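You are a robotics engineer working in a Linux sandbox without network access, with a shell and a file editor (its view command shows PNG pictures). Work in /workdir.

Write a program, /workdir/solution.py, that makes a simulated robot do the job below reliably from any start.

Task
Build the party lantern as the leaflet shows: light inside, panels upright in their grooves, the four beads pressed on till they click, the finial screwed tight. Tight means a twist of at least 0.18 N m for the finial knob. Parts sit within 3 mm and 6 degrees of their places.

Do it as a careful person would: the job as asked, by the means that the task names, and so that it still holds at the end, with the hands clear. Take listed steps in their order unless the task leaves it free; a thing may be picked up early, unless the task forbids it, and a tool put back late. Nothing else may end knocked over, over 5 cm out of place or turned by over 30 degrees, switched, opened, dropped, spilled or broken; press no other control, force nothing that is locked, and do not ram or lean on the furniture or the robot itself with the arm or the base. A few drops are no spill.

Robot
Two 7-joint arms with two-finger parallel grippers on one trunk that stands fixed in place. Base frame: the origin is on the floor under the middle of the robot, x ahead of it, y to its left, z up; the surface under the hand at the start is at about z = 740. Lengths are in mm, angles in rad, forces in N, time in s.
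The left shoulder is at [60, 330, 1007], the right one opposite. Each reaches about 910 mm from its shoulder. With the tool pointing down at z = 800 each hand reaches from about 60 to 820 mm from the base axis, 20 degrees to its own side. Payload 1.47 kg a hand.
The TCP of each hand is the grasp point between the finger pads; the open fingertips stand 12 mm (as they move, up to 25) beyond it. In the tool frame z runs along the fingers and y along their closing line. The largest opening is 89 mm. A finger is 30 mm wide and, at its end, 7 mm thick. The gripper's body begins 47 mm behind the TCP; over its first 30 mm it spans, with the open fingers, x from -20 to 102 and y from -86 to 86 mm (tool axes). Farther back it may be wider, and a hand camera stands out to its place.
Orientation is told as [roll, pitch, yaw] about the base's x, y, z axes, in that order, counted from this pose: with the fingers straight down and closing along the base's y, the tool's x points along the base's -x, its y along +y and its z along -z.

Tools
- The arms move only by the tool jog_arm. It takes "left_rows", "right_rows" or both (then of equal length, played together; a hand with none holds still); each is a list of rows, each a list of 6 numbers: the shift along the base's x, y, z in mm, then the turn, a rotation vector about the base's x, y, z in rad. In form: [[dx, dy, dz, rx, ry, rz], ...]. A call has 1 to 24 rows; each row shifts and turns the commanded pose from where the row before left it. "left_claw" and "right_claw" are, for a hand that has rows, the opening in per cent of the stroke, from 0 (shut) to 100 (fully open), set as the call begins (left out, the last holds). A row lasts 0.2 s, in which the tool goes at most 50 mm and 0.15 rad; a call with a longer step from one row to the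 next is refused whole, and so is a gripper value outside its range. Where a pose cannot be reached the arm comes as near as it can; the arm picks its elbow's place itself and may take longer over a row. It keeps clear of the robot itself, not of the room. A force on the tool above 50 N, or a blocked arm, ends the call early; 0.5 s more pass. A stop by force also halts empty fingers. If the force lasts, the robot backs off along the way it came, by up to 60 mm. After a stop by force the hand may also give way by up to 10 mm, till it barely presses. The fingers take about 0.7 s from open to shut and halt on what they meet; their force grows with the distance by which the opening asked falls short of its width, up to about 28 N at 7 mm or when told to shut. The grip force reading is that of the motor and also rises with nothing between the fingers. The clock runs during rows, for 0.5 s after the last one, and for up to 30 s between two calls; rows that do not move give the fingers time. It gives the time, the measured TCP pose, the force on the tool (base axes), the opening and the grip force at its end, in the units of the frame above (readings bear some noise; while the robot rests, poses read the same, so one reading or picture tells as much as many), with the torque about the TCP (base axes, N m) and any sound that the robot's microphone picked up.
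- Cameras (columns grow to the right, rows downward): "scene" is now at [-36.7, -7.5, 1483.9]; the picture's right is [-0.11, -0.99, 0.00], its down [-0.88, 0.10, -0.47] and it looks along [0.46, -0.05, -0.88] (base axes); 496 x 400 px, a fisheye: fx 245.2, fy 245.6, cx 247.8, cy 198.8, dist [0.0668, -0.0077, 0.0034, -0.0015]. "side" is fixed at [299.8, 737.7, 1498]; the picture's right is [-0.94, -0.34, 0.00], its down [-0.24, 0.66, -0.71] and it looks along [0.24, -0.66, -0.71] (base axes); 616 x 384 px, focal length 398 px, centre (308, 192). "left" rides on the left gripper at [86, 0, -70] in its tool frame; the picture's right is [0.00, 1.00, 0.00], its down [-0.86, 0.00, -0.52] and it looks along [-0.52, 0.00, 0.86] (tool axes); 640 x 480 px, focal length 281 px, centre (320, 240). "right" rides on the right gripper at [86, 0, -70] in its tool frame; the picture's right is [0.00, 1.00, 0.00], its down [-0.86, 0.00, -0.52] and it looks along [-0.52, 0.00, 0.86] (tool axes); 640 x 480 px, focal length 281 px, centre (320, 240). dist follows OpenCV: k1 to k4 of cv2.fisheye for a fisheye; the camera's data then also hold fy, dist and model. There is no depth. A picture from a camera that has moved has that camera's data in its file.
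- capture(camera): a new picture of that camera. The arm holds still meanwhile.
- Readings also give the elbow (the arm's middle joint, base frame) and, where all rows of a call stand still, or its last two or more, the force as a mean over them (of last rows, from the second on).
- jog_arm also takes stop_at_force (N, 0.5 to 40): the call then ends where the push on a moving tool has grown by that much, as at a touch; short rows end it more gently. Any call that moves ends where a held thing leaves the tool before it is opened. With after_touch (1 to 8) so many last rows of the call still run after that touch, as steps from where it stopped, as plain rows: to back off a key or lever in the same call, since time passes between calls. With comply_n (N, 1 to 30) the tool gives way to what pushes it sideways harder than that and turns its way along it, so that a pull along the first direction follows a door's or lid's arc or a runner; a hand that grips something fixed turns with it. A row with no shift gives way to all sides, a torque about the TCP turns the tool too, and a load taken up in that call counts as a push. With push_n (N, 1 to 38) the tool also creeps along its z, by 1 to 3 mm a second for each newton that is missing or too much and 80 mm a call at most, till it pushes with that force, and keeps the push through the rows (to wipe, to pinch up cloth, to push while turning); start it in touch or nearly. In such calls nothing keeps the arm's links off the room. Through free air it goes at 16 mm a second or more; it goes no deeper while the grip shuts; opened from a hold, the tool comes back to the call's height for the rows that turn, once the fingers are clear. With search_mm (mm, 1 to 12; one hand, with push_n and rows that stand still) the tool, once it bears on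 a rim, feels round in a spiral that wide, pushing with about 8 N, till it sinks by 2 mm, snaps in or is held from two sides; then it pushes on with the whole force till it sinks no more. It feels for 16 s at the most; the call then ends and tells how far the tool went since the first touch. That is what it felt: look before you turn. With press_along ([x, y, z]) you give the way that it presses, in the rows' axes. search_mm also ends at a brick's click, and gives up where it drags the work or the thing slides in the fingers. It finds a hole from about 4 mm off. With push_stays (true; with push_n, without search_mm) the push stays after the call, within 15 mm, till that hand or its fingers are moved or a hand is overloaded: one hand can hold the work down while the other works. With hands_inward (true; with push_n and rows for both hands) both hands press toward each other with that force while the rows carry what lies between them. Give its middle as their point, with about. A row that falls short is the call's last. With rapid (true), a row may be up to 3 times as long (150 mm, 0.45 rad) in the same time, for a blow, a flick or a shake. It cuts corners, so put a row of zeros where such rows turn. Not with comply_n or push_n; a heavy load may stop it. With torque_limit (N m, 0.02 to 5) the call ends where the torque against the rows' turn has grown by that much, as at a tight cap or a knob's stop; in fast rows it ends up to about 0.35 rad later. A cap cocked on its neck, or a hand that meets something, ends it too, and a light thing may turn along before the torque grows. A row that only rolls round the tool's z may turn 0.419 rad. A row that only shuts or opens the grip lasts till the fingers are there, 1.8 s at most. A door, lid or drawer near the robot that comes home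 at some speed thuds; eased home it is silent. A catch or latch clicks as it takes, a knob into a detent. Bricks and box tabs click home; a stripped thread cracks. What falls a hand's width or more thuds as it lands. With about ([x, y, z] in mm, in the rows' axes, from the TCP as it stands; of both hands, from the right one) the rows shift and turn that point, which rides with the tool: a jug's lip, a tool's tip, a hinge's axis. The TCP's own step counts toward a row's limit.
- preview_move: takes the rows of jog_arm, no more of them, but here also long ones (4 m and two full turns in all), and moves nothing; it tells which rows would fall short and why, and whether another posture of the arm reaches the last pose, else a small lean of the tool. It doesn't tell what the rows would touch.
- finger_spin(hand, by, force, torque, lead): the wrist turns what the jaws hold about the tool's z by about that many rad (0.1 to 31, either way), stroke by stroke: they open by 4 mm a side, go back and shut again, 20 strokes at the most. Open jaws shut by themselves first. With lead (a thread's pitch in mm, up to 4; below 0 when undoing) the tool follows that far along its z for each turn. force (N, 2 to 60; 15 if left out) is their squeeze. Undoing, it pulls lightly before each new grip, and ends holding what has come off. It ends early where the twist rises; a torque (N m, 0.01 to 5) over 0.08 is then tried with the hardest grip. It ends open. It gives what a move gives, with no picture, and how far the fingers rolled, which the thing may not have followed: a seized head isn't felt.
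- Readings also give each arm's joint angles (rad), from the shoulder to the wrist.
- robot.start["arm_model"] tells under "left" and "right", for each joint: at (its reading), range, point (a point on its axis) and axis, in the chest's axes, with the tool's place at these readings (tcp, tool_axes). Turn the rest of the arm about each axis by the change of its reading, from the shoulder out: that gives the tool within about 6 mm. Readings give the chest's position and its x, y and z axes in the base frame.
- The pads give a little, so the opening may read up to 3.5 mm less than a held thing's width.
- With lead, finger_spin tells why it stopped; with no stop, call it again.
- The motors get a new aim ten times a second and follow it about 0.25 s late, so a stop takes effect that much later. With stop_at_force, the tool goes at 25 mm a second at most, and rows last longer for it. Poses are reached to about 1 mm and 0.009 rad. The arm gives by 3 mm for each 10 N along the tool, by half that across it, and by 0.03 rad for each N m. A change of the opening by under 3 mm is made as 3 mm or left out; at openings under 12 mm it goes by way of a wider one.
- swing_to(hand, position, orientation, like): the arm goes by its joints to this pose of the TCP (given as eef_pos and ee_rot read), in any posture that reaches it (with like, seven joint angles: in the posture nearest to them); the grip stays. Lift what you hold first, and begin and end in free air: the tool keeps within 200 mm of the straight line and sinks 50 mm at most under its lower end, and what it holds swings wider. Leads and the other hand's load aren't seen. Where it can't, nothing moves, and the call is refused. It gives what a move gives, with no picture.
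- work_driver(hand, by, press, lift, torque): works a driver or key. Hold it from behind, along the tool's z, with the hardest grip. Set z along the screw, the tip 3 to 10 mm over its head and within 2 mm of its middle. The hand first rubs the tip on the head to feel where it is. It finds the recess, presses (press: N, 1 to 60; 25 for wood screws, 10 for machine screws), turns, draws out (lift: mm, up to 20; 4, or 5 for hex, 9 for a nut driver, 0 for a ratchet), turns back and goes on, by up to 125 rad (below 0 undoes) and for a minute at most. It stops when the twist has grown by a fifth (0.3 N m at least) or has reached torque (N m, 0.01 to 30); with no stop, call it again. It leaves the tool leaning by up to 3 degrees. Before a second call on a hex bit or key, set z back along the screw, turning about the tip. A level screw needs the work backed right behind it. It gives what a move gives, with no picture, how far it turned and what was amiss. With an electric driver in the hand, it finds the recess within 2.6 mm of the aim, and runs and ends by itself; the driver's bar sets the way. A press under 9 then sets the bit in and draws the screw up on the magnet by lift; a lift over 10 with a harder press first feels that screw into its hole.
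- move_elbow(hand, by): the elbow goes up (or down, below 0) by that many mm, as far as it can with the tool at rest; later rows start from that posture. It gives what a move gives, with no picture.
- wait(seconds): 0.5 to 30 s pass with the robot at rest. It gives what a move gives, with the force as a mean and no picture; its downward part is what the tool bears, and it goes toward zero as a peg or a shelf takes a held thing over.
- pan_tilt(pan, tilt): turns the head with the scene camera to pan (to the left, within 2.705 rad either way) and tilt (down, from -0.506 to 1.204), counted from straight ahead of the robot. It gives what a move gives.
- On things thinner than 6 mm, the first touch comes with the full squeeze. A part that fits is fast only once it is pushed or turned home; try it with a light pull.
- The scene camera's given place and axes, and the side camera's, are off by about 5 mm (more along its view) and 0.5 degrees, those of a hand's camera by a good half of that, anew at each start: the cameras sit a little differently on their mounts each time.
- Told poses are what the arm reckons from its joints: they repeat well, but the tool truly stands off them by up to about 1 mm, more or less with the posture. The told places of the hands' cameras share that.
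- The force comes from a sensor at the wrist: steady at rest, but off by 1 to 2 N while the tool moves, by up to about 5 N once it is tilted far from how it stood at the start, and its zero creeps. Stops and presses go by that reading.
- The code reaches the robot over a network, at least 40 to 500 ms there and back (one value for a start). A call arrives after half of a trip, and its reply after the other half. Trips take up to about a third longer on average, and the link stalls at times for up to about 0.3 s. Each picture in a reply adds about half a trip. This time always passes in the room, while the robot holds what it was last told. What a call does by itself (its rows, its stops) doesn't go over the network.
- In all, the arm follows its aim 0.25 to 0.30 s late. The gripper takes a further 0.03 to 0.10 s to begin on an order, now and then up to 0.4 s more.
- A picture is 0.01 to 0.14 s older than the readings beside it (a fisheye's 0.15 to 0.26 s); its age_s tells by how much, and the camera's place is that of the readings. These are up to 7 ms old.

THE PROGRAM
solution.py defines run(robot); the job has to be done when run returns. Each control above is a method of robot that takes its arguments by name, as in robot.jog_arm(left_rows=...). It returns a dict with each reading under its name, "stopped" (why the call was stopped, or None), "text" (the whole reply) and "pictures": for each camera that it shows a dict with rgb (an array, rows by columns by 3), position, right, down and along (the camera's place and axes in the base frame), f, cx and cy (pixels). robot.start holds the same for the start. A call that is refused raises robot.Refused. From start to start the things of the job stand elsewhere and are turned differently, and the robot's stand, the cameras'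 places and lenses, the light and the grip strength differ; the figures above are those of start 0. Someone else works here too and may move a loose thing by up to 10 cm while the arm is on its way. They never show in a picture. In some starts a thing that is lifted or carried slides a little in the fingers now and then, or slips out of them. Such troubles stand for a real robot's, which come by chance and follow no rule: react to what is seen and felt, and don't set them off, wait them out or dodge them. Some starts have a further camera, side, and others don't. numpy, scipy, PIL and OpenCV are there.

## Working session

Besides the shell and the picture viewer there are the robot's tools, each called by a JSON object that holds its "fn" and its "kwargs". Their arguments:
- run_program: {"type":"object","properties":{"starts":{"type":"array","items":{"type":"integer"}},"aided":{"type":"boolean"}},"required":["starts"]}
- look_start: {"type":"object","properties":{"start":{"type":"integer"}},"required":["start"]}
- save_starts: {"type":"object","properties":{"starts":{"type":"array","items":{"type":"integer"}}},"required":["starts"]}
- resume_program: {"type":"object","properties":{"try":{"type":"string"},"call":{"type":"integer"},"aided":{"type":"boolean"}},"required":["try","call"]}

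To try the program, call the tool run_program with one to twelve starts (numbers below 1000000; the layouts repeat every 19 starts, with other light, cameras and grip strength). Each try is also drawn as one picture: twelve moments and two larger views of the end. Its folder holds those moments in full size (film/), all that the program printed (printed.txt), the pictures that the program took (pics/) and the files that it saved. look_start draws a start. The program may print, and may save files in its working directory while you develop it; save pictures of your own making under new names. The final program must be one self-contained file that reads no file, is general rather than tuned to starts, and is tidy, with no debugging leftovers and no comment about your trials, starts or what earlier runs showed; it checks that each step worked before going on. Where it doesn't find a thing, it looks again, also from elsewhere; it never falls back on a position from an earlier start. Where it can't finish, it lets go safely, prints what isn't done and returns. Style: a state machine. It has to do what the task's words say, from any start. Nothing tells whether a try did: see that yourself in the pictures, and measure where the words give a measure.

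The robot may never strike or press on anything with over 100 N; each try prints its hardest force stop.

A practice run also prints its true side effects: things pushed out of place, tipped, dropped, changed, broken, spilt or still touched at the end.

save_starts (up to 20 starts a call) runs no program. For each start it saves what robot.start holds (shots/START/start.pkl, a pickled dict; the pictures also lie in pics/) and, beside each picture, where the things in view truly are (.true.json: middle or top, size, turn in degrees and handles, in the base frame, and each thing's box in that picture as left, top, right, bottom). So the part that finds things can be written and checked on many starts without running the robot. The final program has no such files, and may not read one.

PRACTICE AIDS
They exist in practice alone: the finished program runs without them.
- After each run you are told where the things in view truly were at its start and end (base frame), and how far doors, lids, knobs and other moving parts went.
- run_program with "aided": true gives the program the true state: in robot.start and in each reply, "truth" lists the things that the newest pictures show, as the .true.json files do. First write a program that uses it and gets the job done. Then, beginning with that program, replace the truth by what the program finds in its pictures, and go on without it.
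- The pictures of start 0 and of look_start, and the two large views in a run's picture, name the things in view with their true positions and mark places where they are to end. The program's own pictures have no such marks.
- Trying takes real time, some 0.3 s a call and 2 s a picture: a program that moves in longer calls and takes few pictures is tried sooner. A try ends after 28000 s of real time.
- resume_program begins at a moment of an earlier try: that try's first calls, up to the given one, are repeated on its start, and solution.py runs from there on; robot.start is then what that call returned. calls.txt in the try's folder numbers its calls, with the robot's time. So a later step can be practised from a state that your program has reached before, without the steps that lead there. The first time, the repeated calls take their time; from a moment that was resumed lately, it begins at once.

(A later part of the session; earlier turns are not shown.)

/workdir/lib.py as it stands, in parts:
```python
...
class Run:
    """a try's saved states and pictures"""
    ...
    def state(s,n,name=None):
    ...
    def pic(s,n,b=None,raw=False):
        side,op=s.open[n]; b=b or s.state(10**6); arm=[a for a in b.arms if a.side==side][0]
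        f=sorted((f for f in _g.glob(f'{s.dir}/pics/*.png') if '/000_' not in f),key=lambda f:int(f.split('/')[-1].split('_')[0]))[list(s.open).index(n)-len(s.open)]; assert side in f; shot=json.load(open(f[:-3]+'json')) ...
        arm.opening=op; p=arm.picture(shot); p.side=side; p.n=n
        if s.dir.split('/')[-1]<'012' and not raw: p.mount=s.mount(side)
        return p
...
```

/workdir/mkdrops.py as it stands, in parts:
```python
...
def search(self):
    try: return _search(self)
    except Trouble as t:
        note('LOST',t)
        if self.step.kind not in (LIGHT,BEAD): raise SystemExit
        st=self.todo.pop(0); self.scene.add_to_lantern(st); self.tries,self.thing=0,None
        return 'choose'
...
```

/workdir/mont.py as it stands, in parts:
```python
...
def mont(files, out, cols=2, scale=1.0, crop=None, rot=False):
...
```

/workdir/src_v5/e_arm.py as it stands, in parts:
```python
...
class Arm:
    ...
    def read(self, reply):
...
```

```bash
cd /workdir; sed -n 301,560p src/h_build.py; cat src/z_dev.py
```

```text
        part = self.pick_pose()
        hover = raised(part, plan.pick.lift) @ plan.hold.tool
        thing.failed.append((arm, plan.pick.part @ plan.hold.tool))
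        arm.move([hover])
        if arm.lower(plan.pick.lift, 6):
            if arm.tool[2, 3] > hover[2, 3] - plan.pick.lift + 2.5:
                raise Trouble(f"the fingers met something beside the {thing.kind.name}")
            arm.follow([raised(arm.tool, 1.5)])
        if self.scene.track(thing, arm.look()) < 0.3 or apart(self.pick_pose(), part) > 3.5:
            raise Trouble(f"the {thing.kind.name} is not between the fingers")
        arm.set_fingers(0)
        if not self.holding():
            raise Trouble(f"the fingers closed to {arm.opening:.0f} mm on the {thing.kind.name}")
        held = inverse(plan.hold.tool)
        held[[0, 2], 3] = (inverse(arm.tool) @ self.pick_pose())[[0, 2], 3]
        self.held = held
        self.scene.loose.remove(thing)
        if thing.kind is FINIAL and plan.seats and gap_between(part, self.goal())[0] < 10 and tilt_of(part) < 0.1:
            return "screw"          # it sits on its thread, and lifting it would lift the roofs
        if arm.follow([raised(arm.aim, 12), raised(arm.aim, 28)], stop_at_force=20):
            raise Trouble(f"the {thing.kind.name} did not come up")
        arm.move([hover])
        thing.failed.clear()
        self.see_held(carried=False)
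        return "carry"

    def carry(self):
        """Takes the part to just above where it is to go."""
        for arm in self.arms:
            arm.clicked = False
        arm = self.plan.arm
        hover = raised(self.goal(), self.plan.put.lift) @ inverse(self.held)
        if self.plan.seats and arm.span(hover) > arm.SPAN + 4:
            return "take_back"
        self.travel(arm, arm.within_reach(raised(hover, 16)))
        if arm.follow([hover], stop_at_force=6):        # the part may have slid down on the way
            arm.follow([raised(arm.aim, 5)])
        return "line_up" if self.plan.seats else "set_down"

    def take_back(self):
        self.plan = self.plan._replace(put=self.plan.pick, seats=False)
        return "carry"

    def set_down(self):
        """Leaves the part on the mat, to be taken again with a better hold."""
        arm, put = self.arm, self.plan.put
        self.see_held()
        arm.move([raised(put.part, put.lift) @ inverse(self.held)])
        if arm.lower(put.lift, 4):
            arm.follow([raised(arm.tool, 1.0)])
        self.let_go()
        self.thing.pose = self.scene.at_rest(self.thing.kind, self.thing.pose, MAT)
        return "choose"

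    # ---- states: placing

    def line_up(self):
        """Brings the held part exactly over its place, as the hand's camera sees both."""
        arm = self.arm
        for _ in range(3):
            if not self.sees_lantern(self.see_held()):
                self.tries, self.afterwards = self.tries + 1, "carry"
                return "relocate" if self.tries < self.TRIES else "take_back"
            wanted = raised(self.goal(), self.plan.put.lift)
            error = step_between(arm.tool @ self.held, wanted)
            note("error", error * [1, 1, 1, 1e3, 1e3, 1e3])  #dev
            if np.abs(error[:2]).max() > 12 or np.abs(error[3:]).max() > 0.15:
                self.tries += 1
                return "carry" if self.tries < self.TRIES else "take_back"
            arm.settle(self.held, wanted, 1.0 if self.thing.kind in (POST, PANEL, FINIAL) else 1.4)
            note("settled", step_between(arm.tool @ self.held, wanted) * [1, 1, 1, 1e3, 1e3, 1e3])  #dev
            if np.abs(error[:2]).max() < 2.5 and np.abs(error[3:]).max() < 0.025:
                break
        return "enter" if self.thing.kind is PANEL else "seat"

    def enter(self):
        """Tries a panel's corners on their grooves with a light touch, since a hard one would swing it."""
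        arm, last = self.arm, np.zeros(2)
        depth = 7 + np.clip((self.held - inverse(self.plan.hold.tool))[2, 3], 0, 25)    # enough, slid or not
        for shift in np.array([(0, 0), (1.3, 0), (-1.3, 0), (0, 0.9), (0, -0.9), (2.5, 0), (-2.5, 0), (4, 0), (-4, 0)]):
            if shift.any():
                above = raised(arm.aim, 4)
                arm.follow([above, above, shifted(above, self.goal()[:3, :2] @ (shift - last))])
            for _ in range(2):
                stopped = arm.creep(self.short_by() - RIMS[PANEL][0] + depth, 3)
                note("crept", shift, self.short_by(), arm.force, arm.torque)  #dev
                self.expect_held()
                if not stopped:
                    return "seat"
            last = shift
        raise Trouble("the panel does not find its grooves")

    def seat(self):
        """Lowers the part till it is home, feeling for the way in where it stays on a rim."""
        arm, kind = self.arm, self.thing.kind
        home = 9.5 if kind in KNOBS else 8 if kind is PANEL else self.HOME      # nothing stops a panel that low
        for _ in range(8):
            depth = self.short_by()
            arm.lower(depth + 2.5, 6, [depth - rim for rim in RIMS[kind]])
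            note("lowered", self.short_by(), arm.force)  #dev
            self.expect_held()
            if self.short_by() < home:
                return {BEAD: "click", FINIAL: "screw"}.get(kind, "release")
            if self.short_by() > depth - 2:
                depth = self.short_by()
                if kind is not PANEL:
                    arm.press(10, 0.4, search_mm=3)
                    note("searched", self.short_by(), arm.force)  #dev
                if self.short_by() > max(depth - 2, home):
                    break
        if self.tries > 1 and self.short_by() < 20 and kind not in KNOBS:
            return "release"        # it may have slid in the fingers unseen; the check will tell
        raise Trouble(f"the {kind.name} stops {self.short_by():.0f} mm short of its place")

    def click(self):
        """Presses the bead on as hard as the fingers can hold it."""
        arm = self.arm
        if not self.clicked:
            arm.press(17, 1.6, comply_n=2)
            note("pressed", self.short_by(), arm.force, arm.clicked)  #dev
        if self.short_by() > 6 and not self.clicked:
            raise Trouble("the bead does not go onto its rod")
        self.let_go()
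        return "check" if self.clicked else "press_home"

    def press_home(self):
        """Presses the bead on with the shut fingertips, harder each time, till it clicks."""
        def above():
            return self.goal()[:3, 3] + Z * (BEAD.shape.high[2] + 20)

        self.tries += 2
        point = above()
        arm, hover = self.planner.tips_at(point)
        self.travel(arm, hover, 0)
        if not self.sees_lantern(arm.look()) or np.linalg.norm(above() - point) > 8:
            return "check"
        arm.settle(np.eye(4), shifted(hover, above() - point), 1.0)
        if arm.lower(24, 4, [12]):
            for force in (24, 31, 38):
                if not self.clicked:
                    arm.press(force, 1.6, comply_n=2)
                    note("pressed", force, arm.tool[2, 3] - hover[2, 3] + 20, arm.force, arm.clicked)  #dev
            for _ in range(5):
                if not self.clicked and 30 < np.linalg.norm(arm.force) < 46.5:
                    arm.jog([np.r_[-Z, 0, 0, 0], np.zeros(6), np.zeros(6)])
                    note("pressed more", arm.force, arm.clicked)  #dev
            arm.follow([raised(arm.aim, 20)])
        arm.rise(self.width + GAP)
        return "check"

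    def screw(self):
        """Runs the finial down its thread till it bears."""
        arm, lowest = self.arm, (self.goal() @ inverse(self.held))[2, 3] - 1
        for _ in range(4):
            arm.spin(31, force=20, torque=0.08, lead=1.25)
            note("spun", self.short_by(), arm.force)  #dev
            stopped = arm.stopped
            if arm.tool[2, 3] < lowest:
                arm.move([raised(arm.aim, lowest + 2 - arm.tool[2, 3])])
            if stopped:
                break
        return "tighten"

    def tighten(self):
        """Turns the finial with the hardest grip till the twist is reached, pressing so that the lantern stays put."""
        arm = self.arm
        for _ in range(4):
            if arm.twist < -1.8:
                arm.move(arm.sweep(arm.aim, arm.posed(arm.aim[:3, 3], -0.5), arm.twist))
            arm.set_fingers(0)
            self.expect_held()
            arm.jog([np.r_[0, 0, 0, -0.018 * Z]] * 24, torque_limit=self.TWIST, push_n=4, press_along=[0, 0, -1])
            self.tight = "torque" in str(arm.stopped)
            if self.tight:
                return "release"
            arm.set_fingers(self.width + GAP)
        self.tries += 3
        return "screw" if self.tries < self.TRIES else "give_up"

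    def release(self):
        self.let_go()
        return "check"

    def check(self):
        """Looks whether the part sits in its place, from two sides if in doubt; else it is taken up again."""
        scene, thing, kind, placed = self.scene, self.thing, self.thing.kind, False
        for look in (self.arm.look, lambda: self.look_again(self.goal()[:3, 3] + Z * kind.shape.high[2], 90)):
            picture = look()
            placed |= self.sees_lantern(picture)
            place = kind.nearest(scene.base @ self.step.place, thing.pose)
            fit = max((Fit(kind.shape, raised(place, height), [picture], [0.5, 0.5, 3, 0.01, 0.01, 0.02],
                           scene.bodies(thing)) for height in (0, *RIMS[kind])), key=lambda fit: fit.support)
            note("checked", inverse(place) @ fit.pose, fit.support, fit.count)  #dev
            seen = fit.support > (0.8 if not placed else 0.5 if kind is FINIAL else 0.66)
            if seen:
                thing.pose, thing.sure = fit.pose, True
            if (seen and self.in_place(fit.pose)) or (kind is BEAD and self.clicked):
                return "tick_off"
        self.tries += 1
        if self.tight and not thing.sure:
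            return "tick_off"       # the twist has told that it is on
        if not placed and self.tries < self.TRIES:
            self.afterwards = "check"
            return "relocate"
        print(f"check: the {kind.name} is not in its place")
        return "choose"

    def tick_off(self):
        """Goes on to the next step, once a bead has clicked and the finial is tight."""
        kind = self.thing.kind
        if kind is BEAD and not self.clicked:
            if self.tries < self.TRIES - 4:
                return "press_home"
            self.doubts.append("a bead has not clicked")
        if kind is FINIAL and not self.tight:
            return "choose"
        self.scene.loose.remove(self.thing)
        self.scene.add_to_lantern(self.todo.pop(0))
        self.tries, self.thing = 0, None
        return "choose"

    # ---- states: trouble and the end

    def recover(self):
        """Gets the hand clear, and goes on from what it finds between its fingers."""
        arm = self.arm
        if arm is None:
            return "choose"
        if self.held is not None:
            self.planner.working = arm = self.plan.arm
            if self.holding():
                over_place = apart(arm.tool @ self.held, self.goal()) < 20
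                rise = self.plan.put.lift - self.short_by() if over_place else 30
                if not arm.follow([arm.within_reach(raised(arm.aim, max(rise, 5)))], stop_at_force=15):
                    return "carry" if self.tries < self.TRIES or not self.plan.seats else "take_back"
            self.let_go()
            return "check" if self.left_at_place() else self.lose(self.thing)
        if self.thing in self.scene.loose and apart(self.thing.pose, self.scene.base) > 90:
            self.thing.sure = False
            arm.set_fingers(max(arm.opening, self.width + GAP))
        arm.move([arm.within_reach(raised(arm.aim, np.clip(1000 - arm.aim[2, 3], 5, 70)))])
        return "check" if self.left_at_place() else "choose"

    def give_up(self):
        """Sets down what is still held, right where it is."""
        if self.held is not None:
            self.planner.working = arm = self.plan.arm
            if self.holding():
                arm.lower(arm.tool[2, 3] - MAT, 4)
            self.let_go()
        return "finish"

    def finish(self):
        """Takes the hands away from the work."""
        for arm in self.arms:
            self.planner.park(arm)


def run(robot):
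    Builder(robot).run()


# ---- development only
import pickle as _pk, time as _tm, io as _io, os as _os, base64 as _b64, traceback as _tb
_LOG = open('log.txt', 'w', buffering=1)
_KINDS = {k.name: k for k in (BASE, LIGHT, POST, PANEL, FRAME, BEAD, LARGE_ROOF, SMALL_ROOF, FINIAL, STORE, LEAFLET)}
_SHAPES = {'s:' + n: k.shape for n, k in _KINDS.items()}
_SHAPES.update({'h:' + k.name: s for k, s in HOLDERS.items()})
def _fmt(a):
    if isinstance(a, np.ndarray) and a.shape == (4, 4):
        ax = a[:3, :3] @ DOWN if a[2, 2] < -0.3 else a[:3, :3]
        return '(%.1f,%.1f,%.1f y%.1f t%.1f)' % (*a[:3, 3], math.degrees(yaw_of(ax)), math.degrees(tilt_of(ax)))
    if isinstance(a, np.ndarray): return '[' + ' '.join('%.3g' % v if abs(v) < 1 else '%.1f' % v for v in a.round(3)) + ']'
    if isinstance(a, (float, np.floating)): return '%.2f' % a
    return str(a)
def note(*a): print('    ', *map(_fmt, a), file=_LOG)
class _P(_pk.Pickler):
    def persistent_id(s, o):
        if isinstance(o, Kind): return 'k:' + o.name
        if isinstance(o, _Robot): return 'robot'
        if isinstance(o, Shape):
            for n, x in _SHAPES.items():
                if x is o: return n
            return 'lantern'
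        if isinstance(o, Picture): return 'none'
        if isinstance(o, type) and globals().get(o.__name__) is o and o is not Counter: return 'c:' + o.__name__
class _U(_pk.Unpickler):
    def persistent_load(s, i): return globals()[i[2:]] if i[:2] == 'c:' else _KINDS[i[2:]] if i[:2] == 'k:' else s.robot if i == 'robot' else _SHAPES.get(i)
_STATES = {}
def mark(b):
    r = b.robot
    print('==', b.state, 'call', r.n, 'clock %.0f' % r.clock, 'real %.0f' % (_tm.time() - r.t0), 'cpu %.0f' % _tm.process_time(), b.todo[0].kind.name if b.todo else '', len(b.todo), 'tries', b.tries, file=_LOG)
    f = _io.BytesIO(); _P(f).dump(b); _STATES[(r.n, b.state)] = f.getvalue(); _pk.dump(_STATES, open('states.pkl', 'wb'))
    if STOP(b): raise SystemExit
class _Robot:
    def __init__(s, r, n=0): s.r, s.start, s.Refused, s.n, s.clock, s.t0, s.keys, s.seen = r, r.start, r.Refused, n, 0, _tm.time(), set(r.start), {}
    def __getattr__(s, name):
        def call(**k):
            s.n += 1
            args = {a: (_fmt(np.sum(v, 0)) + 'x%d' % len(v) if a.endswith('rows') else _fmt(v)) for a, v in k.items()}
            line = '%d %s %s' % (s.n, name, ' '.join('%s=%s' % kv for kv in args.items()))
            try: r = getattr(s.r, name)(**k)
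            except Exception as e:
                print(line, 'REFUSED', e, file=_LOG); raise
            h = 'left' if 'left_rows' in k or k.get('hand') == 'left' else 'right'
            if name == 'preview_move': line += ' -> ' + r['text'][:300].replace('\n', ' ')
            elif h + '_eef_pos' in r:
                s.clock = r['clock']
                line += ' -> t%.1f %s %s F%s T%s o%.1f j7 %s' % (s.clock, _fmt(np.array(r[h + '_eef_pos'])), _fmt(np.array(r[h + '_ee_rot'])), _fmt(np.array(r[h + '_wrist_force'])), _fmt(np.array(r[h + '_ft_torque'])), r[h + '_opening'], ','.join('%.2f' % v for v in r[h + '_joint angles']))
                if r.get('stopped'): line += ' STOP ' + r['stopped'][:70]
                extra = [l for l in r['text'].split('\n') if l.strip() and not l.startswith(('clock', 'left_', 'right_', 'chest', 'head pan', 'stopped'))]
                if extra: line += ' TEXT ' + ' / '.join(extra)[:500]
                new = {a: r[a] for a in r if a not in s.keys and a not in ('stopped', 'truth', 'text', 'pictures')}
                if new: line += ' KEYS ' + str(new)[:300]
            print(line, file=_LOG)
            if name == 'capture' and r.get('truth'):
                T = r['truth']; T = T.get('things', T) if isinstance(T, dict) else T
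                rows = ['%s %s y%.1f t%.1f' % (t['name'], t.get('centre'), t.get('yaw', 0), t.get('tilt', 0)) for t in T]
                fresh = [x for x in rows if x not in s.seen]; s.seen.update(dict.fromkeys(rows))
                if fresh: print('     TRUTH', ' | '.join(fresh), file=_LOG)
            return r
        return call
def run(robot):
    if RESUME:
        n, data = RESUME
        r = _Robot(robot, n); u = _U(_io.BytesIO(_b64.b64decode(data))); u.robot = r; b = u.load()
        built, b.scene.built, b.scene.lantern = b.scene.built, [], BASE.shape
        for st in built: b.scene.add_to_lantern(st)
        PATCH(b)
    else: b = Builder(_Robot(robot))
    try: b.run()
    except SystemExit: print('stopped for development')
    except Exception:
        _tb.print_exc(file=_LOG); print(_tb.format_exc()[-700:])
```

```bash
cd /workdir; cat lib.py | head -120; ls runs | grep 018; python3 lg.py 018_start14 -g 'TROUBLE|==.*panel' -w 140 | head -90
```

```text
"""development: loads the sources as one module"""
import glob as _g, pickle, json, time, sys
for _f in sorted(_g.glob('/workdir/src/[a-y]_*.py')): exec(compile(open(_f).read(),_f,'exec'))
note=lambda *a:None
np.set_printoptions(suppress=True,linewidth=200,precision=2)
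from mont import mont
def told_camera(p): 
    u,_,v=np.linalg.svd(np.c_[p['right'],p['down'],p['along']]); return pose(p['position'],u@v)
def told_tool(d,h): return pose(d[h+'_eef_pos'],Rotation.from_euler('xyz',d[h+'_ee_rot']).as_matrix()@DOWN)
def load_log(path):
    L=pickle.load(open(path,'rb')); out=[]; M={}
    for n,h,p,d in L: M.setdefault(h,[]).append(inverse(told_tool(d,h))@told_camera(p))
    M={h:pose(np.mean([m[:3,3] for m in ms],0),Rotation.from_matrix([m[:3,:3] for m in ms]).mean().as_matrix()) for h,ms in M.items()}
    for n,h,p,d in L:
        q=Picture(p,told_camera(p)@inverse(M[h]),M[h],d[h+'_opening']); q.name=n; q.side=h; q.d=d; out.append(q)
    return out
def truth(s):
    T={}
    for t in json.load(open(f'/workdir/shots/{s%19}/pics/000_scene.true.json'))['things']: T.setdefault(t['name'],[]).append(t)
    return T
def project(pic,pts): return pic.pixels(apply(inverse(pic.camera),np.atleast_2d(pts)))
def brief(p): return '(%.1f,%.1f,%.1f y%.1f t%.1f)'%(*p[:3,3],math.degrees(yaw_of(p)),math.degrees(tilt_of(p)))
def draw(pic,items,scale=3,crop=None,gamma=0.7,size=None,text=None):
    """items: (shape,pose[,others])"""
    ms=[Match(pic,it[0],it[1],(list(it[2]) if len(it)>2 else [])+([] if it[0] is FINGER else pic.hand()),2) for it in items]
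    if crop is None:
        u=np.vstack([project(pic,apply(it[1],it[0].corners)) for it in items]); lo=np.maximum(u.min(0)-15,0); hi=np.minimum(u.max(0)+15,pic.size)
        if (hi-lo).min()<5: lo,hi=np.zeros(2),pic.size
        crop=[int(lo[0]),int(lo[1]),int(hi[0]),int(hi[1])]
    im=pic.rgb[crop[1]:crop[3],crop[0]:crop[2]]
    if size: scale=size/max(im.shape[:2])
    im=cv2.resize((255*(im/255)**gamma).astype('u1'),None,fx=scale,fy=scale,interpolation=cv2.INTER_CUBIC)
    for m in ms:
        for f,n,o,w in zip(m.found,m.normals,m.off,m.weights):
            q=((f-o*n-crop[:2]+.5)*scale-.5)*8
            cv2.circle(im,(int(q[0]),int(q[1])),9 if scale>1.5 else 5,(0,255,255) if abs(o)<1 and w>.15 else (255,0,255),-1,cv2.LINE_AA,3)
    im=np.ascontiguousarray(im[::-1,::-1])
    if text: cv2.putText(im,text,(2,12),0,.45,(255,255,0),1)
    return im
import re as _re, io as _io
from PIL import Image as _Im
class Run:
    """a try's saved states and pictures"""
    def __init__(s,name):
        s.dir=_g.glob(f'/workdir/runs/*{name}')[0]; s.S=pickle.load(open(s.dir+'/states.pkl','rb')); s.open={}; o={'left':88.7,'right':88.7}
        for l in open(s.dir+'/log.txt'):
            m=_re.match(r'(\d+) (?:jog_arm |finger_spin hand=)(left|right).* o([\d.]+) j7',l)
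            if m: o[m[2]]=float(m[3])
            m=_re.match(r'(\d+) capture camera=(left|right)',l)
            if m: s.open[int(m[1])]=(m[2],o[m[2]])
    def state(s,n,name=None):
        k=[k for k in s.S if k[0]<=n and (name is None or k[1]==name)][-1]
        K={k.name:k for k in (BASE,LIGHT,POST,PANEL,FRAME,BEAD,LARGE_ROOF,SMALL_ROOF,FINIAL,STORE,LEAFLET)}
        SH={'s:'+n:k.shape for n,k in K.items()}; SH.update({'h:'+k.name:v for k,v in HOLDERS.items()})
        class U(pickle.Unpickler):
            def persistent_load(u,i): return globals()[i[2:]] if i[:2]=='c:' else K[i[2:]] if i[:2]=='k:' else SH.get(i)
        b=U(_io.BytesIO(s.S[k])).load(); built,b.scene.built,b.scene.lantern=b.scene.built,[],BASE.shape
        b.scene.built=built[:-1]
        for a in b.arms: a.__dict__.setdefault('wound',False); a.__dict__.setdefault('offset',np.zeros(3))
        if built: b.scene.add_to_lantern(built[-1])
        return b
    def pic(s,n,b=None,raw=False):
        side,op=s.open[n]; b=b or s.state(10**6); arm=[a for a in b.arms if a.side==side][0]
        f=sorted((f for f in _g.glob(f'{s.dir}/pics/*.png') if '/000_' not in f),key=lambda f:int(f.split('/')[-1].split('_')[0]))[list(s.open).index(n)-len(s.open)]; assert side in f; shot=json.load(open(f[:-3]+'json')); shot['rgb']=np.array(_Im.open(f).convert('RGB'))
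        arm.opening=op; p=arm.picture(shot); p.side=side; p.n=n
        if s.dir.split('/')[-1]<'012' and not raw: p.mount=s.mount(side)
        return p
    def mount(s,side):
        """old runs: measured anew"""
        import os
        f=f'{s.dir}/mount_{side}.npy'
        if not os.path.exists(f):
            ns=[n for n in s.open if s.open[n][0]==side][:3]; ps=[s.pic(n,raw=True) for n in ns]
            for p in ps: p.mount=MOUNT
            calibrate(ps,s.state(30).scene.base); np.save(f,ps[0].mount)
        return np.load(f)
    def pics(s,a,b):
        st=s.state(10**6); return [s.pic(n,st) for n in s.open if a<=n<=b]
018_start0
018_start1
018_start11
018_start12
018_start14
018_start2
018_start3
018_start4
018_start6
018_start7
018_start8
018_start9
# 018_start14
38  TROUBLE forced drop
185 == choose call 185 clock 320 real 1464 cpu 79 panel 12 tries 0
187 == approach call 187 clock 320 real 1467 cpu 79 panel 12 tries 0
189 == grasp call 189 clock 324 real 1473 cpu 79 panel 12 tries 1
196 == carry call 196 clock 332 real 1507 cpu 80 panel 12 tries 1
198 == line_up call 198 clock 337 real 1522 cpu 80 panel 12 tries 1
201 == enter call 201 clock 338 real 1529 cpu 80 panel 12 tries 1
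203 == seat call 203 clock 348 real 1569 cpu 80 panel 12 tries 1
204 == release call 204 clock 353 real 1606 cpu 80 panel 12 tries 1
206 == check call 206 clock 355 real 1619 cpu 80 panel 12 tries 1
207 == tick_off call 207 clock 355 real 1621 cpu 80 panel 12 tries 1
207 == choose call 207 clock 355 real 1621 cpu 80 panel 11 tries 0
209 == approach call 209 clock 355 real 1623 cpu 80 panel 11 tries 0
211 == grasp call 211 clock 359 real 1629 cpu 81 panel 11 tries 1
218 == carry call 218 clock 367 real 1657 cpu 81 panel 11 tries 1
220 == line_up call 220 clock 372 real 1674 cpu 81 panel 11 tries 1
221 == enter call 221 clock 372 real 1676 cpu 81 panel 11 tries 1
223 == seat call 223 clock 382 real 1705 cpu 81 panel 11 tries 1
224 == release call 224 clock 386 real 1737 cpu 81 panel 11 tries 1
226 == check call 226 clock 389 real 1753 cpu 81 panel 11 tries 1
227 == tick_off call 227 clock 389 real 1754 cpu 81 panel 11 tries 1
227 == choose call 227 clock 389 real 1754 cpu 81 panel 10 tries 0
229 == approach call 229 clock 389 real 1756 cpu 82 panel 10 tries 0
231 == grasp call 231 clock 394 real 1768 cpu 82 panel 10 tries 1
238 == carry call 238 clock 402 real 1799 cpu 82 panel 10 tries 1
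239  TROUBLE the left arm was stopped: stopped in row 1 (left hand): the held thing left the tool; the commanded pose is now the measured one
239 == recover call 239 clock 402 real 1806 cpu 82 panel 10 tries 2
241 == choose call 241 clock 404 real 1812 cpu 82 panel 10 tries 2
241 == search call 241 clock 404 real 1812 cpu 82 panel 10 tries 2
243 == choose call 243 clock 406 real 1817 cpu 83 panel 10 tries 2
245 == approach call 245 clock 406 real 1825 cpu 85 panel 10 tries 2
247 == choose call 247 clock 410 real 1828 cpu 85 panel 10 tries 3
247 == search call 247 clock 410 real 1828 cpu 85 panel 10 tries 3
251 == choose call 251 clock 417 real 1843 cpu 87 panel 10 tries 3
251 == inspect call 251 clock 417 real 1843 cpu 87 panel 10 tries 3
255 == choose call 255 clock 423 real 1858 cpu 88 panel 10 tries 3
257 == approach call 257 clock 423 real 1861 cpu 89 panel 10 tries 3
259 == grasp call 259 clock 426 real 1866 cpu 89 panel 10 tries 4
261  TROUBLE the fingers met something beside the panel
261 == recover call 261 clock 430 real 1879 cpu 89 panel 10 tries 5
263 == choose call 263 clock 431 real 1894 cpu 89 panel 10 tries 5
263 == inspect call 263 clock 431 real 1894 cpu 89 panel 10 tries 5
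267 == choose call 267 clock 437 real 1913 cpu 90 panel 10 tries 5
269 == approach call 269 clock 437 real 1916 cpu 90 panel 10 tries 5
271 == grasp call 271 clock 442 real 1924 cpu 90 panel 10 tries 6
273  TROUBLE the fingers met something beside the panel
273 == recover call 273 clock 445 real 1937 cpu 90 panel 10 tries 7
276 == choose call 276 clock 448 real 1958 cpu 90 panel 10 tries 7
276 == inspect call 276 clock 448 real 1958 cpu 90 panel 10 tries 7
280 == choose call 280 clock 453 real 1975 cpu 91 panel 10 tries 7
282 == approach call 282 clock 453 real 1978 cpu 92 panel 10 tries 7
284 == grasp call 284 clock 458 real 1985 cpu 92 panel 10 tries 8
286  TROUBLE the fingers met something beside the panel
286 == recover call 286 clock 462 real 1997 cpu 92 panel 10 tries 9
288 == choose call 288 clock 464 real 2010 cpu 92 panel 10 tries 9
288 == inspect call 288 clock 464 real 2010 cpu 92 panel 10 tries 9
292 == choose call 292 clock 470 real 2025 cpu 93 panel 10 tries 9
294 == approach call 294 clock 470 real 2029 cpu 93 panel 10 tries 9
296 == grasp call 296 clock 474 real 2035 cpu 93 panel 10 tries 10
298  TROUBLE the fingers met something beside the panel
298 == recover call 298 clock 478 real 2046 cpu 93 panel 10 tries 11
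300 == choose call 300 clock 480 real 2060 cpu 93 panel 10 tries 11
300 == inspect call 300 clock 480 real 2060 cpu 93 panel 10 tries 11
304 == choose call 304 clock 486 real 2077 cpu 94 panel 10 tries 11
306 == approach call 306 clock 486 real 2083 cpu 95 panel 10 tries 11
308 == grasp call 308 clock 490 real 2093 cpu 95 panel 10 tries 12
310  TROUBLE the fingers met something beside the panel
310 == recover call 310 clock 494 real 2110 cpu 95 panel 10 tries 13
312 == choose call 312 clock 496 real 2131 cpu 95 panel 10 tries 13
312 == inspect call 312 clock 496 real 2131 cpu 95 panel 10 tries 13
316 == choose call 316 clock 502 real 2167 cpu 96 panel 10 tries 13
318 == approach call 318 clock 502 real 2173 cpu 97 panel 10 tries 13
320 == grasp call 320 clock 506 real 2186 cpu 97 panel 10 tries 14
327 == carry call 327 clock 516 real 2250 cpu 97 panel 10 tries 14
329 == line_up call 329 clock 521 real 2275 cpu 97 panel 10 tries 14
335 == enter call 335 clock 525 real 2297 cpu 99 panel 10 tries 14
361  TROUBLE the panel does not find its grooves
361 == recover call 361 clock 570 real 2671 cpu 99 panel 10 tries 15
362 == take_back call 362 clock 571 real 2694 cpu 99 panel 10 tries 15
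362 == carry call 362 clock 571 real 2694 cpu 99 panel 10 tries 15
364 == set_down call 364 clock 576 real 2715 cpu 99 panel 10 tries 15
370 == choose call 370 clock 584 real 2766 cpu 100 panel 10 tries 15
370 == give_up call 370 clock 584 real 2766 cpu 100 panel 10 tries 15
370 == finish call 370 clock 584 real 2766 cpu 100 panel 10 tries 15
```

```bash
cd /workdir; python3 lg.py 018_start14 227 275 -q -w 230 | grep -v preview | head -90
```

```text
# 018_start14
 TRUTH lantern post [481.0, 81.0, 816.0] y180.0 t0.0 | blossom panel [427.0, 81.0, 819.0] y1.0 t0.0 | blossom panel [482.0, 25.0, 819.0] y-89.0 t0.0
 lantern (427.6,26.6,749.1 y0.6 t0.2) 0.75 1185
 checked (0.0,0.0,-0.3 y-0.0 t0.1) 0.97 153
 plan panel left 1.50 lean 0.00 1.12 (352.9,312.4,841.5 y-88.8 t0.0) (372.8,25.6,861.7 y90.6 t0.2) ok
 track panel (351.2,311.5,749.0 y90.4 t0.0) 0.82 204 moved 1.92
 track panel (351.5,311.4,749.0 y90.3 t0.1) 0.66 264 moved 0.36
 TRUTH lantern base [426.0, 25.0, 822.0] y-89.0 t0.0 | blossom panel [292.0, 310.0, 799.0] y-89.0 t2.0 | blossom panel [350.0, 310.0, 817.0] y-89.0 t0.0 | blossom panel [426.0, 81.0, 819.0] y1.0 t0.0 | blossom panel [482.0, 26.0, 
 held (-0.3,-1.0,92.2 y-0.5 t0.9) 0.30 0.39 241
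239 L[17.3 -229.0 117.1 0 0 -2.6]x24 -> t402.4 [350.3 311.6 925.8] [-0.003 -0.002 -1.6] F[0.3 0.5 -0.3] T[-0.07 0.05 0] o0.0 STOP stopped in row 1 (left hand): the held thing left the tool; the comman
 TROUBLE the left arm was stopped: stopped in row 1 (left hand): the held thing left the tool; the commanded pose is now the measured one
 TRUTH blossom panel [291.0, 310.0, 799.0] y-89.0 t4.0 | blossom panel [323.0, 309.0, 804.0] y-89.0 t39.0
 found panel (292.4,309.4,747.4 y90.7 t2.9) 0.76
 plan panel left 5.38 lean 0.00 1.12 (292.9,311.2,841.5 y-88.8 t0.0) (372.8,25.6,861.7 y90.6 t0.2) ok
 track panel (293.1,312.0,749.0 y92.7 t0.0) 0.34 203 moved 0.89
 inspected panel (288.4,310.7,749.0 y90.3 t0.0) 0.60 0.76 headroom 0.00
 plan panel left 1.27 lean 0.00 0.00 (288.4,310.7,825.5 y-89.7 t0.0) (372.8,25.7,845.7 y90.6 t0.2) ok
 track panel (288.3,310.7,748.9 y90.7 t0.0) 0.58 201 moved 0.20
261 L[0 0 -69.8 0 0 0]x5 saf=6 -> t429.5 [289.9 310.6 857.7] [0.005 0.001 -1.6] F[2.8 0.8 1.7] T[-0.04 0.01 -0.01] o17.9 STOP stopped in row 2 (left hand): the force on the tool changed by as much
 TROUBLE the fingers met something beside the panel
 TRUTH blossom panel [324.0, 309.0, 804.0] y-89.0 t39.0 | corner bead [226.0, 327.0, 759.0] y-11.0 t0.0
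 inspected panel (287.9,310.9,749.0 y90.2 t0.0) 0.61 0.77 headroom 0.00
 plan panel left 1.29 lean 0.00 0.00 (287.9,310.9,825.5 y90.2 t0.0) (372.8,25.7,845.7 y90.6 t0.2) ok
 track panel (287.9,310.0,748.9 y90.7 t0.0) 0.73 206 moved 0.85
273 L[0 0 -69.8 0 0 0]x5 saf=6 -> t445.3 [289.1 310.3 858.7] [-0.012 0.001 1.6] F[2.4 0.5 1.6] T[0.01 0 0] o17.9 STOP stopped in row 2 (left hand): the force on the tool changed by as much
 TROUBLE the fingers met something beside the panel
```

```bash
cd /workdir; cat > t18.py <<'E'
from lib import *
r=Run('018_start14'); b=r.state(10**6)
ns=[n for n in r.open if 229<=n<=268]
ims=[]
for n in ns:
    p=r.pic(n,b); im=cv2.resize((255*(p.rgb/255)**0.8).astype('u1'),None,fx=0.62,fy=0.62)[::-1,::-1].copy(); cv2.putText(im,str(n),(4,16),0,.6,(255,255,0),2); ims.append(im)
mont(ims,'v/a.png',4)
E
python3 t18.py; grep -n "^23[2-9]\|held" runs/018_start14/log.txt | tail -12 | cut -c1-260
```

```text
556:235 jog_arm left_rows=[0 0 0 0 0 0]x1 left_claw=0.00 -> t399.0 [352.2 311.4 842.4] [0.005 -0.001 -1.6] F[3.6 0.3 -0.1] T[-0.05 -0.11 -0.05] o3.5 j7 -0.16,-0.42,0.25,2.83,0.15,0.72,1.53 TEXT left joints allow a turn about the tool's z of: [5.585, -2.269] KE
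557:236 jog_arm left_rows=[0 0 28.0 0 0 0]x2 stop_at_force=20 -> t400.7 [350.0 311.5 869.8] [-0.005 -0.002 -1.6] F[0.8 0 0.1] T[0.01 0.13 0] o3.5 j7 -0.16,-0.49,0.23,2.79,0.15,0.84,1.53 TEXT left joints allow a turn about the tool's z of: [5.585, -2.269] KEYS 
558:237 jog_arm left_rows=[0 0 25.8 -0 0 0]x1 -> t401.5 [350.0 311.5 896.2] [-0.003 -0.002 -1.6] F[0.7 0.3 -0.1] T[-0.04 0.11 0] o4.7 j7 -0.16,-0.55,0.22,2.75,0.15,0.94,1.52 TEXT left joints allow a turn about the tool's z of: [5.585, -2.269] KEYS {"left joint
559:238 capture camera=left
561:     held (-0.3,-1.0,92.2 y-0.5 t0.9) 0.30 0.39 241
563:239 jog_arm left_rows=[17.3 -229.0 117.1 0 0 -2.6]x24 -> t402.4 [350.3 311.6 925.8] [-0.003 -0.002 -1.6] F[0.3 0.5 -0.3] T[-0.07 0.05 0] o0.0 j7 -0.16,-0.60,0.21,2.69,0.14,1.05,1.52 STOP stopped in row 1 (left hand): the held thing left the tool; the comma
564:     TROUBLE the left arm was stopped: stopped in row 1 (left hand): the held thing left the tool; the commanded pose is now the measured one
766:     held (-32.8,0.0,73.0 y0.5 t20.0) 0.25 0.02 147
773:     held (-33.1,-0.2,73.4 y-0.0 t20.0) 0.29 0.10 152
782:     held (-34.8,-0.1,84.6 y0.1 t19.9) 0.75 0.42 118
790:     held (-27.8,0.1,89.2 y-0.1 t15.4) 0.66 0.29 135
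849:     held (-27.8,0.1,89.2 y-0.1 t15.4) 0.83 0.38 135
```

View /workdir/v/a.png

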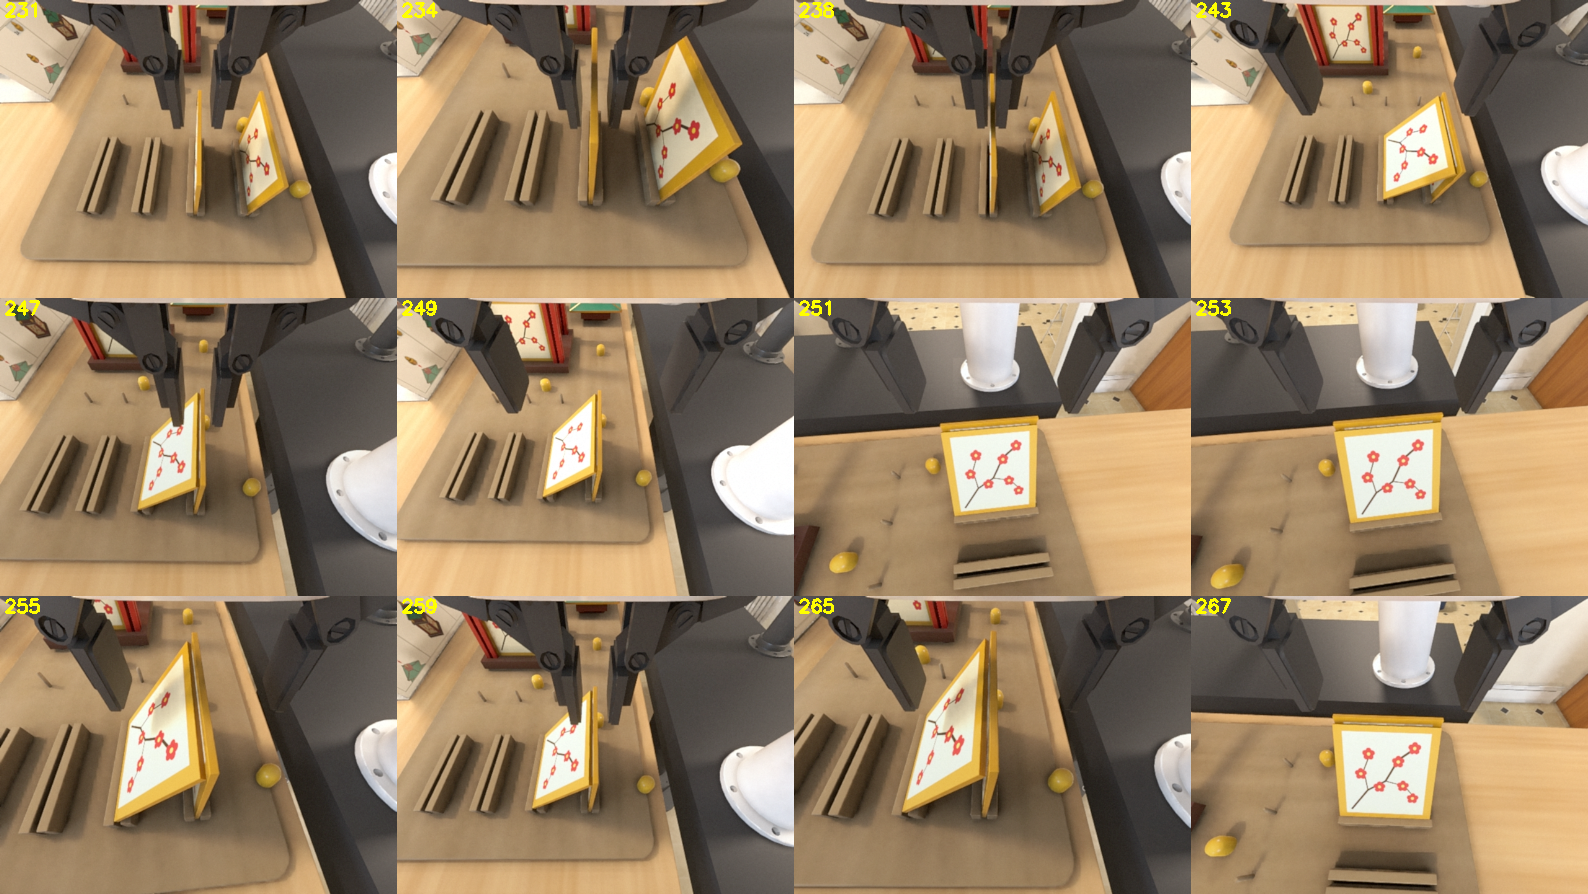

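```bash
cd /workdir; cat > t20.py <<'E'
import glob,re
for f in sorted(glob.glob('runs/0*/log.txt')):
    L=open(f).read().split('\n'); st=None; t0=None
    for i,l in enumerate(L):
        if l.startswith('=='): st=l.split(); 
        if 'left_claw=0.00' in l or 'right_claw=0.00' in l:
            m=re.search(r'-> t([\d.]+)',l)
            if m: t0=float(m[1])
        if 'left the tool' in l and 'jog_arm' in l:
            m=re.search(r'-> t([\d.]+) (\[.*?\])',l)
            print(f.split('/')[1],st[1],' '.join(st[10:-3]),'after %.1f s'%(float(m[1])-t0),m[2],re.search(r'row \d+',l)[0],re.search(r'x\d+',l)[0])
E
python3 t20.py; cat mkdrops.py; python3 lg.py 018_start9 -g 'TROUBLE' -w 140 | head
```

```text
011_start10 carry panel after 7.3 s [572.4 205.3 1014.9] row 13 x24
011_start11 grasp post after 3.0 s [539.2 152.7 903.1] row 1 x1
011_start13 carry top frame after 4.6 s [640.5 -169.8 949.1] row 4 x16
011_start13 grasp top frame after 2.1 s [640.6 -172.7 802.5] row 2 x2
011_start16 grasp top frame after 2.9 s [676.1 -75.6 820.5] row 1 x1
011_start8 grasp small roof after 2.3 s [622.8 -334.6 807.5] row 2 x2
014_start28 grasp small roof after 1.6 s [597.2 -337.5 815.7] row 2 x2
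014_start30 carry bead after 9.8 s [318.7 28.1 834.0] row 5 x5
014_start31 carry large roof after 5.9 s [448.2 -83.0 1012.6] row 7 x13
014_start32 carry bead after 5.8 s [466.5 83.4 955.8] row 10 x10
017_start26 relocate top frame after 11.8 s [402.5 149.1 1089.0] row 9 x19
017_start35 carry top frame after 4.6 s [656.3 -93.5 945.5] row 6 x24
017_start48 carry bead after 9.1 s [682.8 -150.7 972.7] row 24 x24
018_start14 carry panel after 3.4 s [350.3 311.6 925.8] row 1 x24
018_start9 seat panel after 36.0 s [438.4 -0.7 933.6] row 1 x5
import pickle,numpy as np,sys
rng=np.random.default_rng(int(sys.argv[1])); D={}
for i,s in enumerate(map(int,sys.argv[2:])):
    k=tuple(int(round(v)) for v in pickle.load(open(f'shots/{s}/start.pkl','rb'))['left_eef_pos'])
    if i<4: steps=[0,rng.integers(1,3),rng.integers(3,5),5+i]
    else: steps=[x for x in (rng.integers(0,5),9,rng.integers(10,12),rng.integers(12,14),14,15,16) if rng.random()<.65]
    D[k]={int(x):round(float(rng.uniform(.05,1)),2) for x in steps}; print(s,D[k])
open('x_drops.py','w').write('DROPS=%r\n'%D+'''
_carry,_search=Builder.carry,Builder.search
def carry(self):
    if not hasattr(self,'drops'):
        p=np.array(self.robot.start['left_eef_pos']); self.drops=dict(DROPS[min(DROPS,key=lambda k:np.linalg.norm(p-k))])
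    f=self.drops.pop(len(STEPS)-len(self.todo),None) if self.plan.seats else None
    if f is None: return _carry(self)
    arm=self.plan.arm; hover=raised(self.goal(),self.plan.put.lift)@inverse(self.held)
    way=self.planner.route(arm,arm.within_reach(raised(hover,16)),arm.opening); n=int(f*(len(way)-1))
    rows=[]
    for a,b in zip([arm.aim,*way],way):
        st=step_between(a,b); c=math.ceil(max(np.linalg.norm(st[:3])/49,np.linalg.norm(st[3:])/0.148,0.9)); rows+=[st/c]*c
    n=min(int(f*len(rows)),len(rows)-1)
    for i in range(0,n,24): arm.jog(rows[i:min(n,i+24)])
    note('FORCED DROP',self.thing.kind.name,f,arm.tool@self.held)
    arm.jog(rows[n:n+3],self.width+10); arm.set_fingers(0)
    raise Trouble('forced drop')
def search(self):
    try: return _search(self)
    except Trouble as t:
        note('LOST',t)
        if self.step.kind not in (LIGHT,BEAD): raise SystemExit
        st=self.todo.pop(0); self.scene.add_to_lantern(st); self.tries,self.thing=0,None
        return 'choose'
Builder.carry,Builder.search=carry,search
''')
# 018_start9
61  TROUBLE forced drop
215  TROUBLE the panel has left the fingers
226  TROUBLE the fingers met something beside the panel
240  TROUBLE the fingers met something beside the panel
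250  TROUBLE the fingers met something beside the panel
260  TROUBLE the fingers met something beside the panel
```

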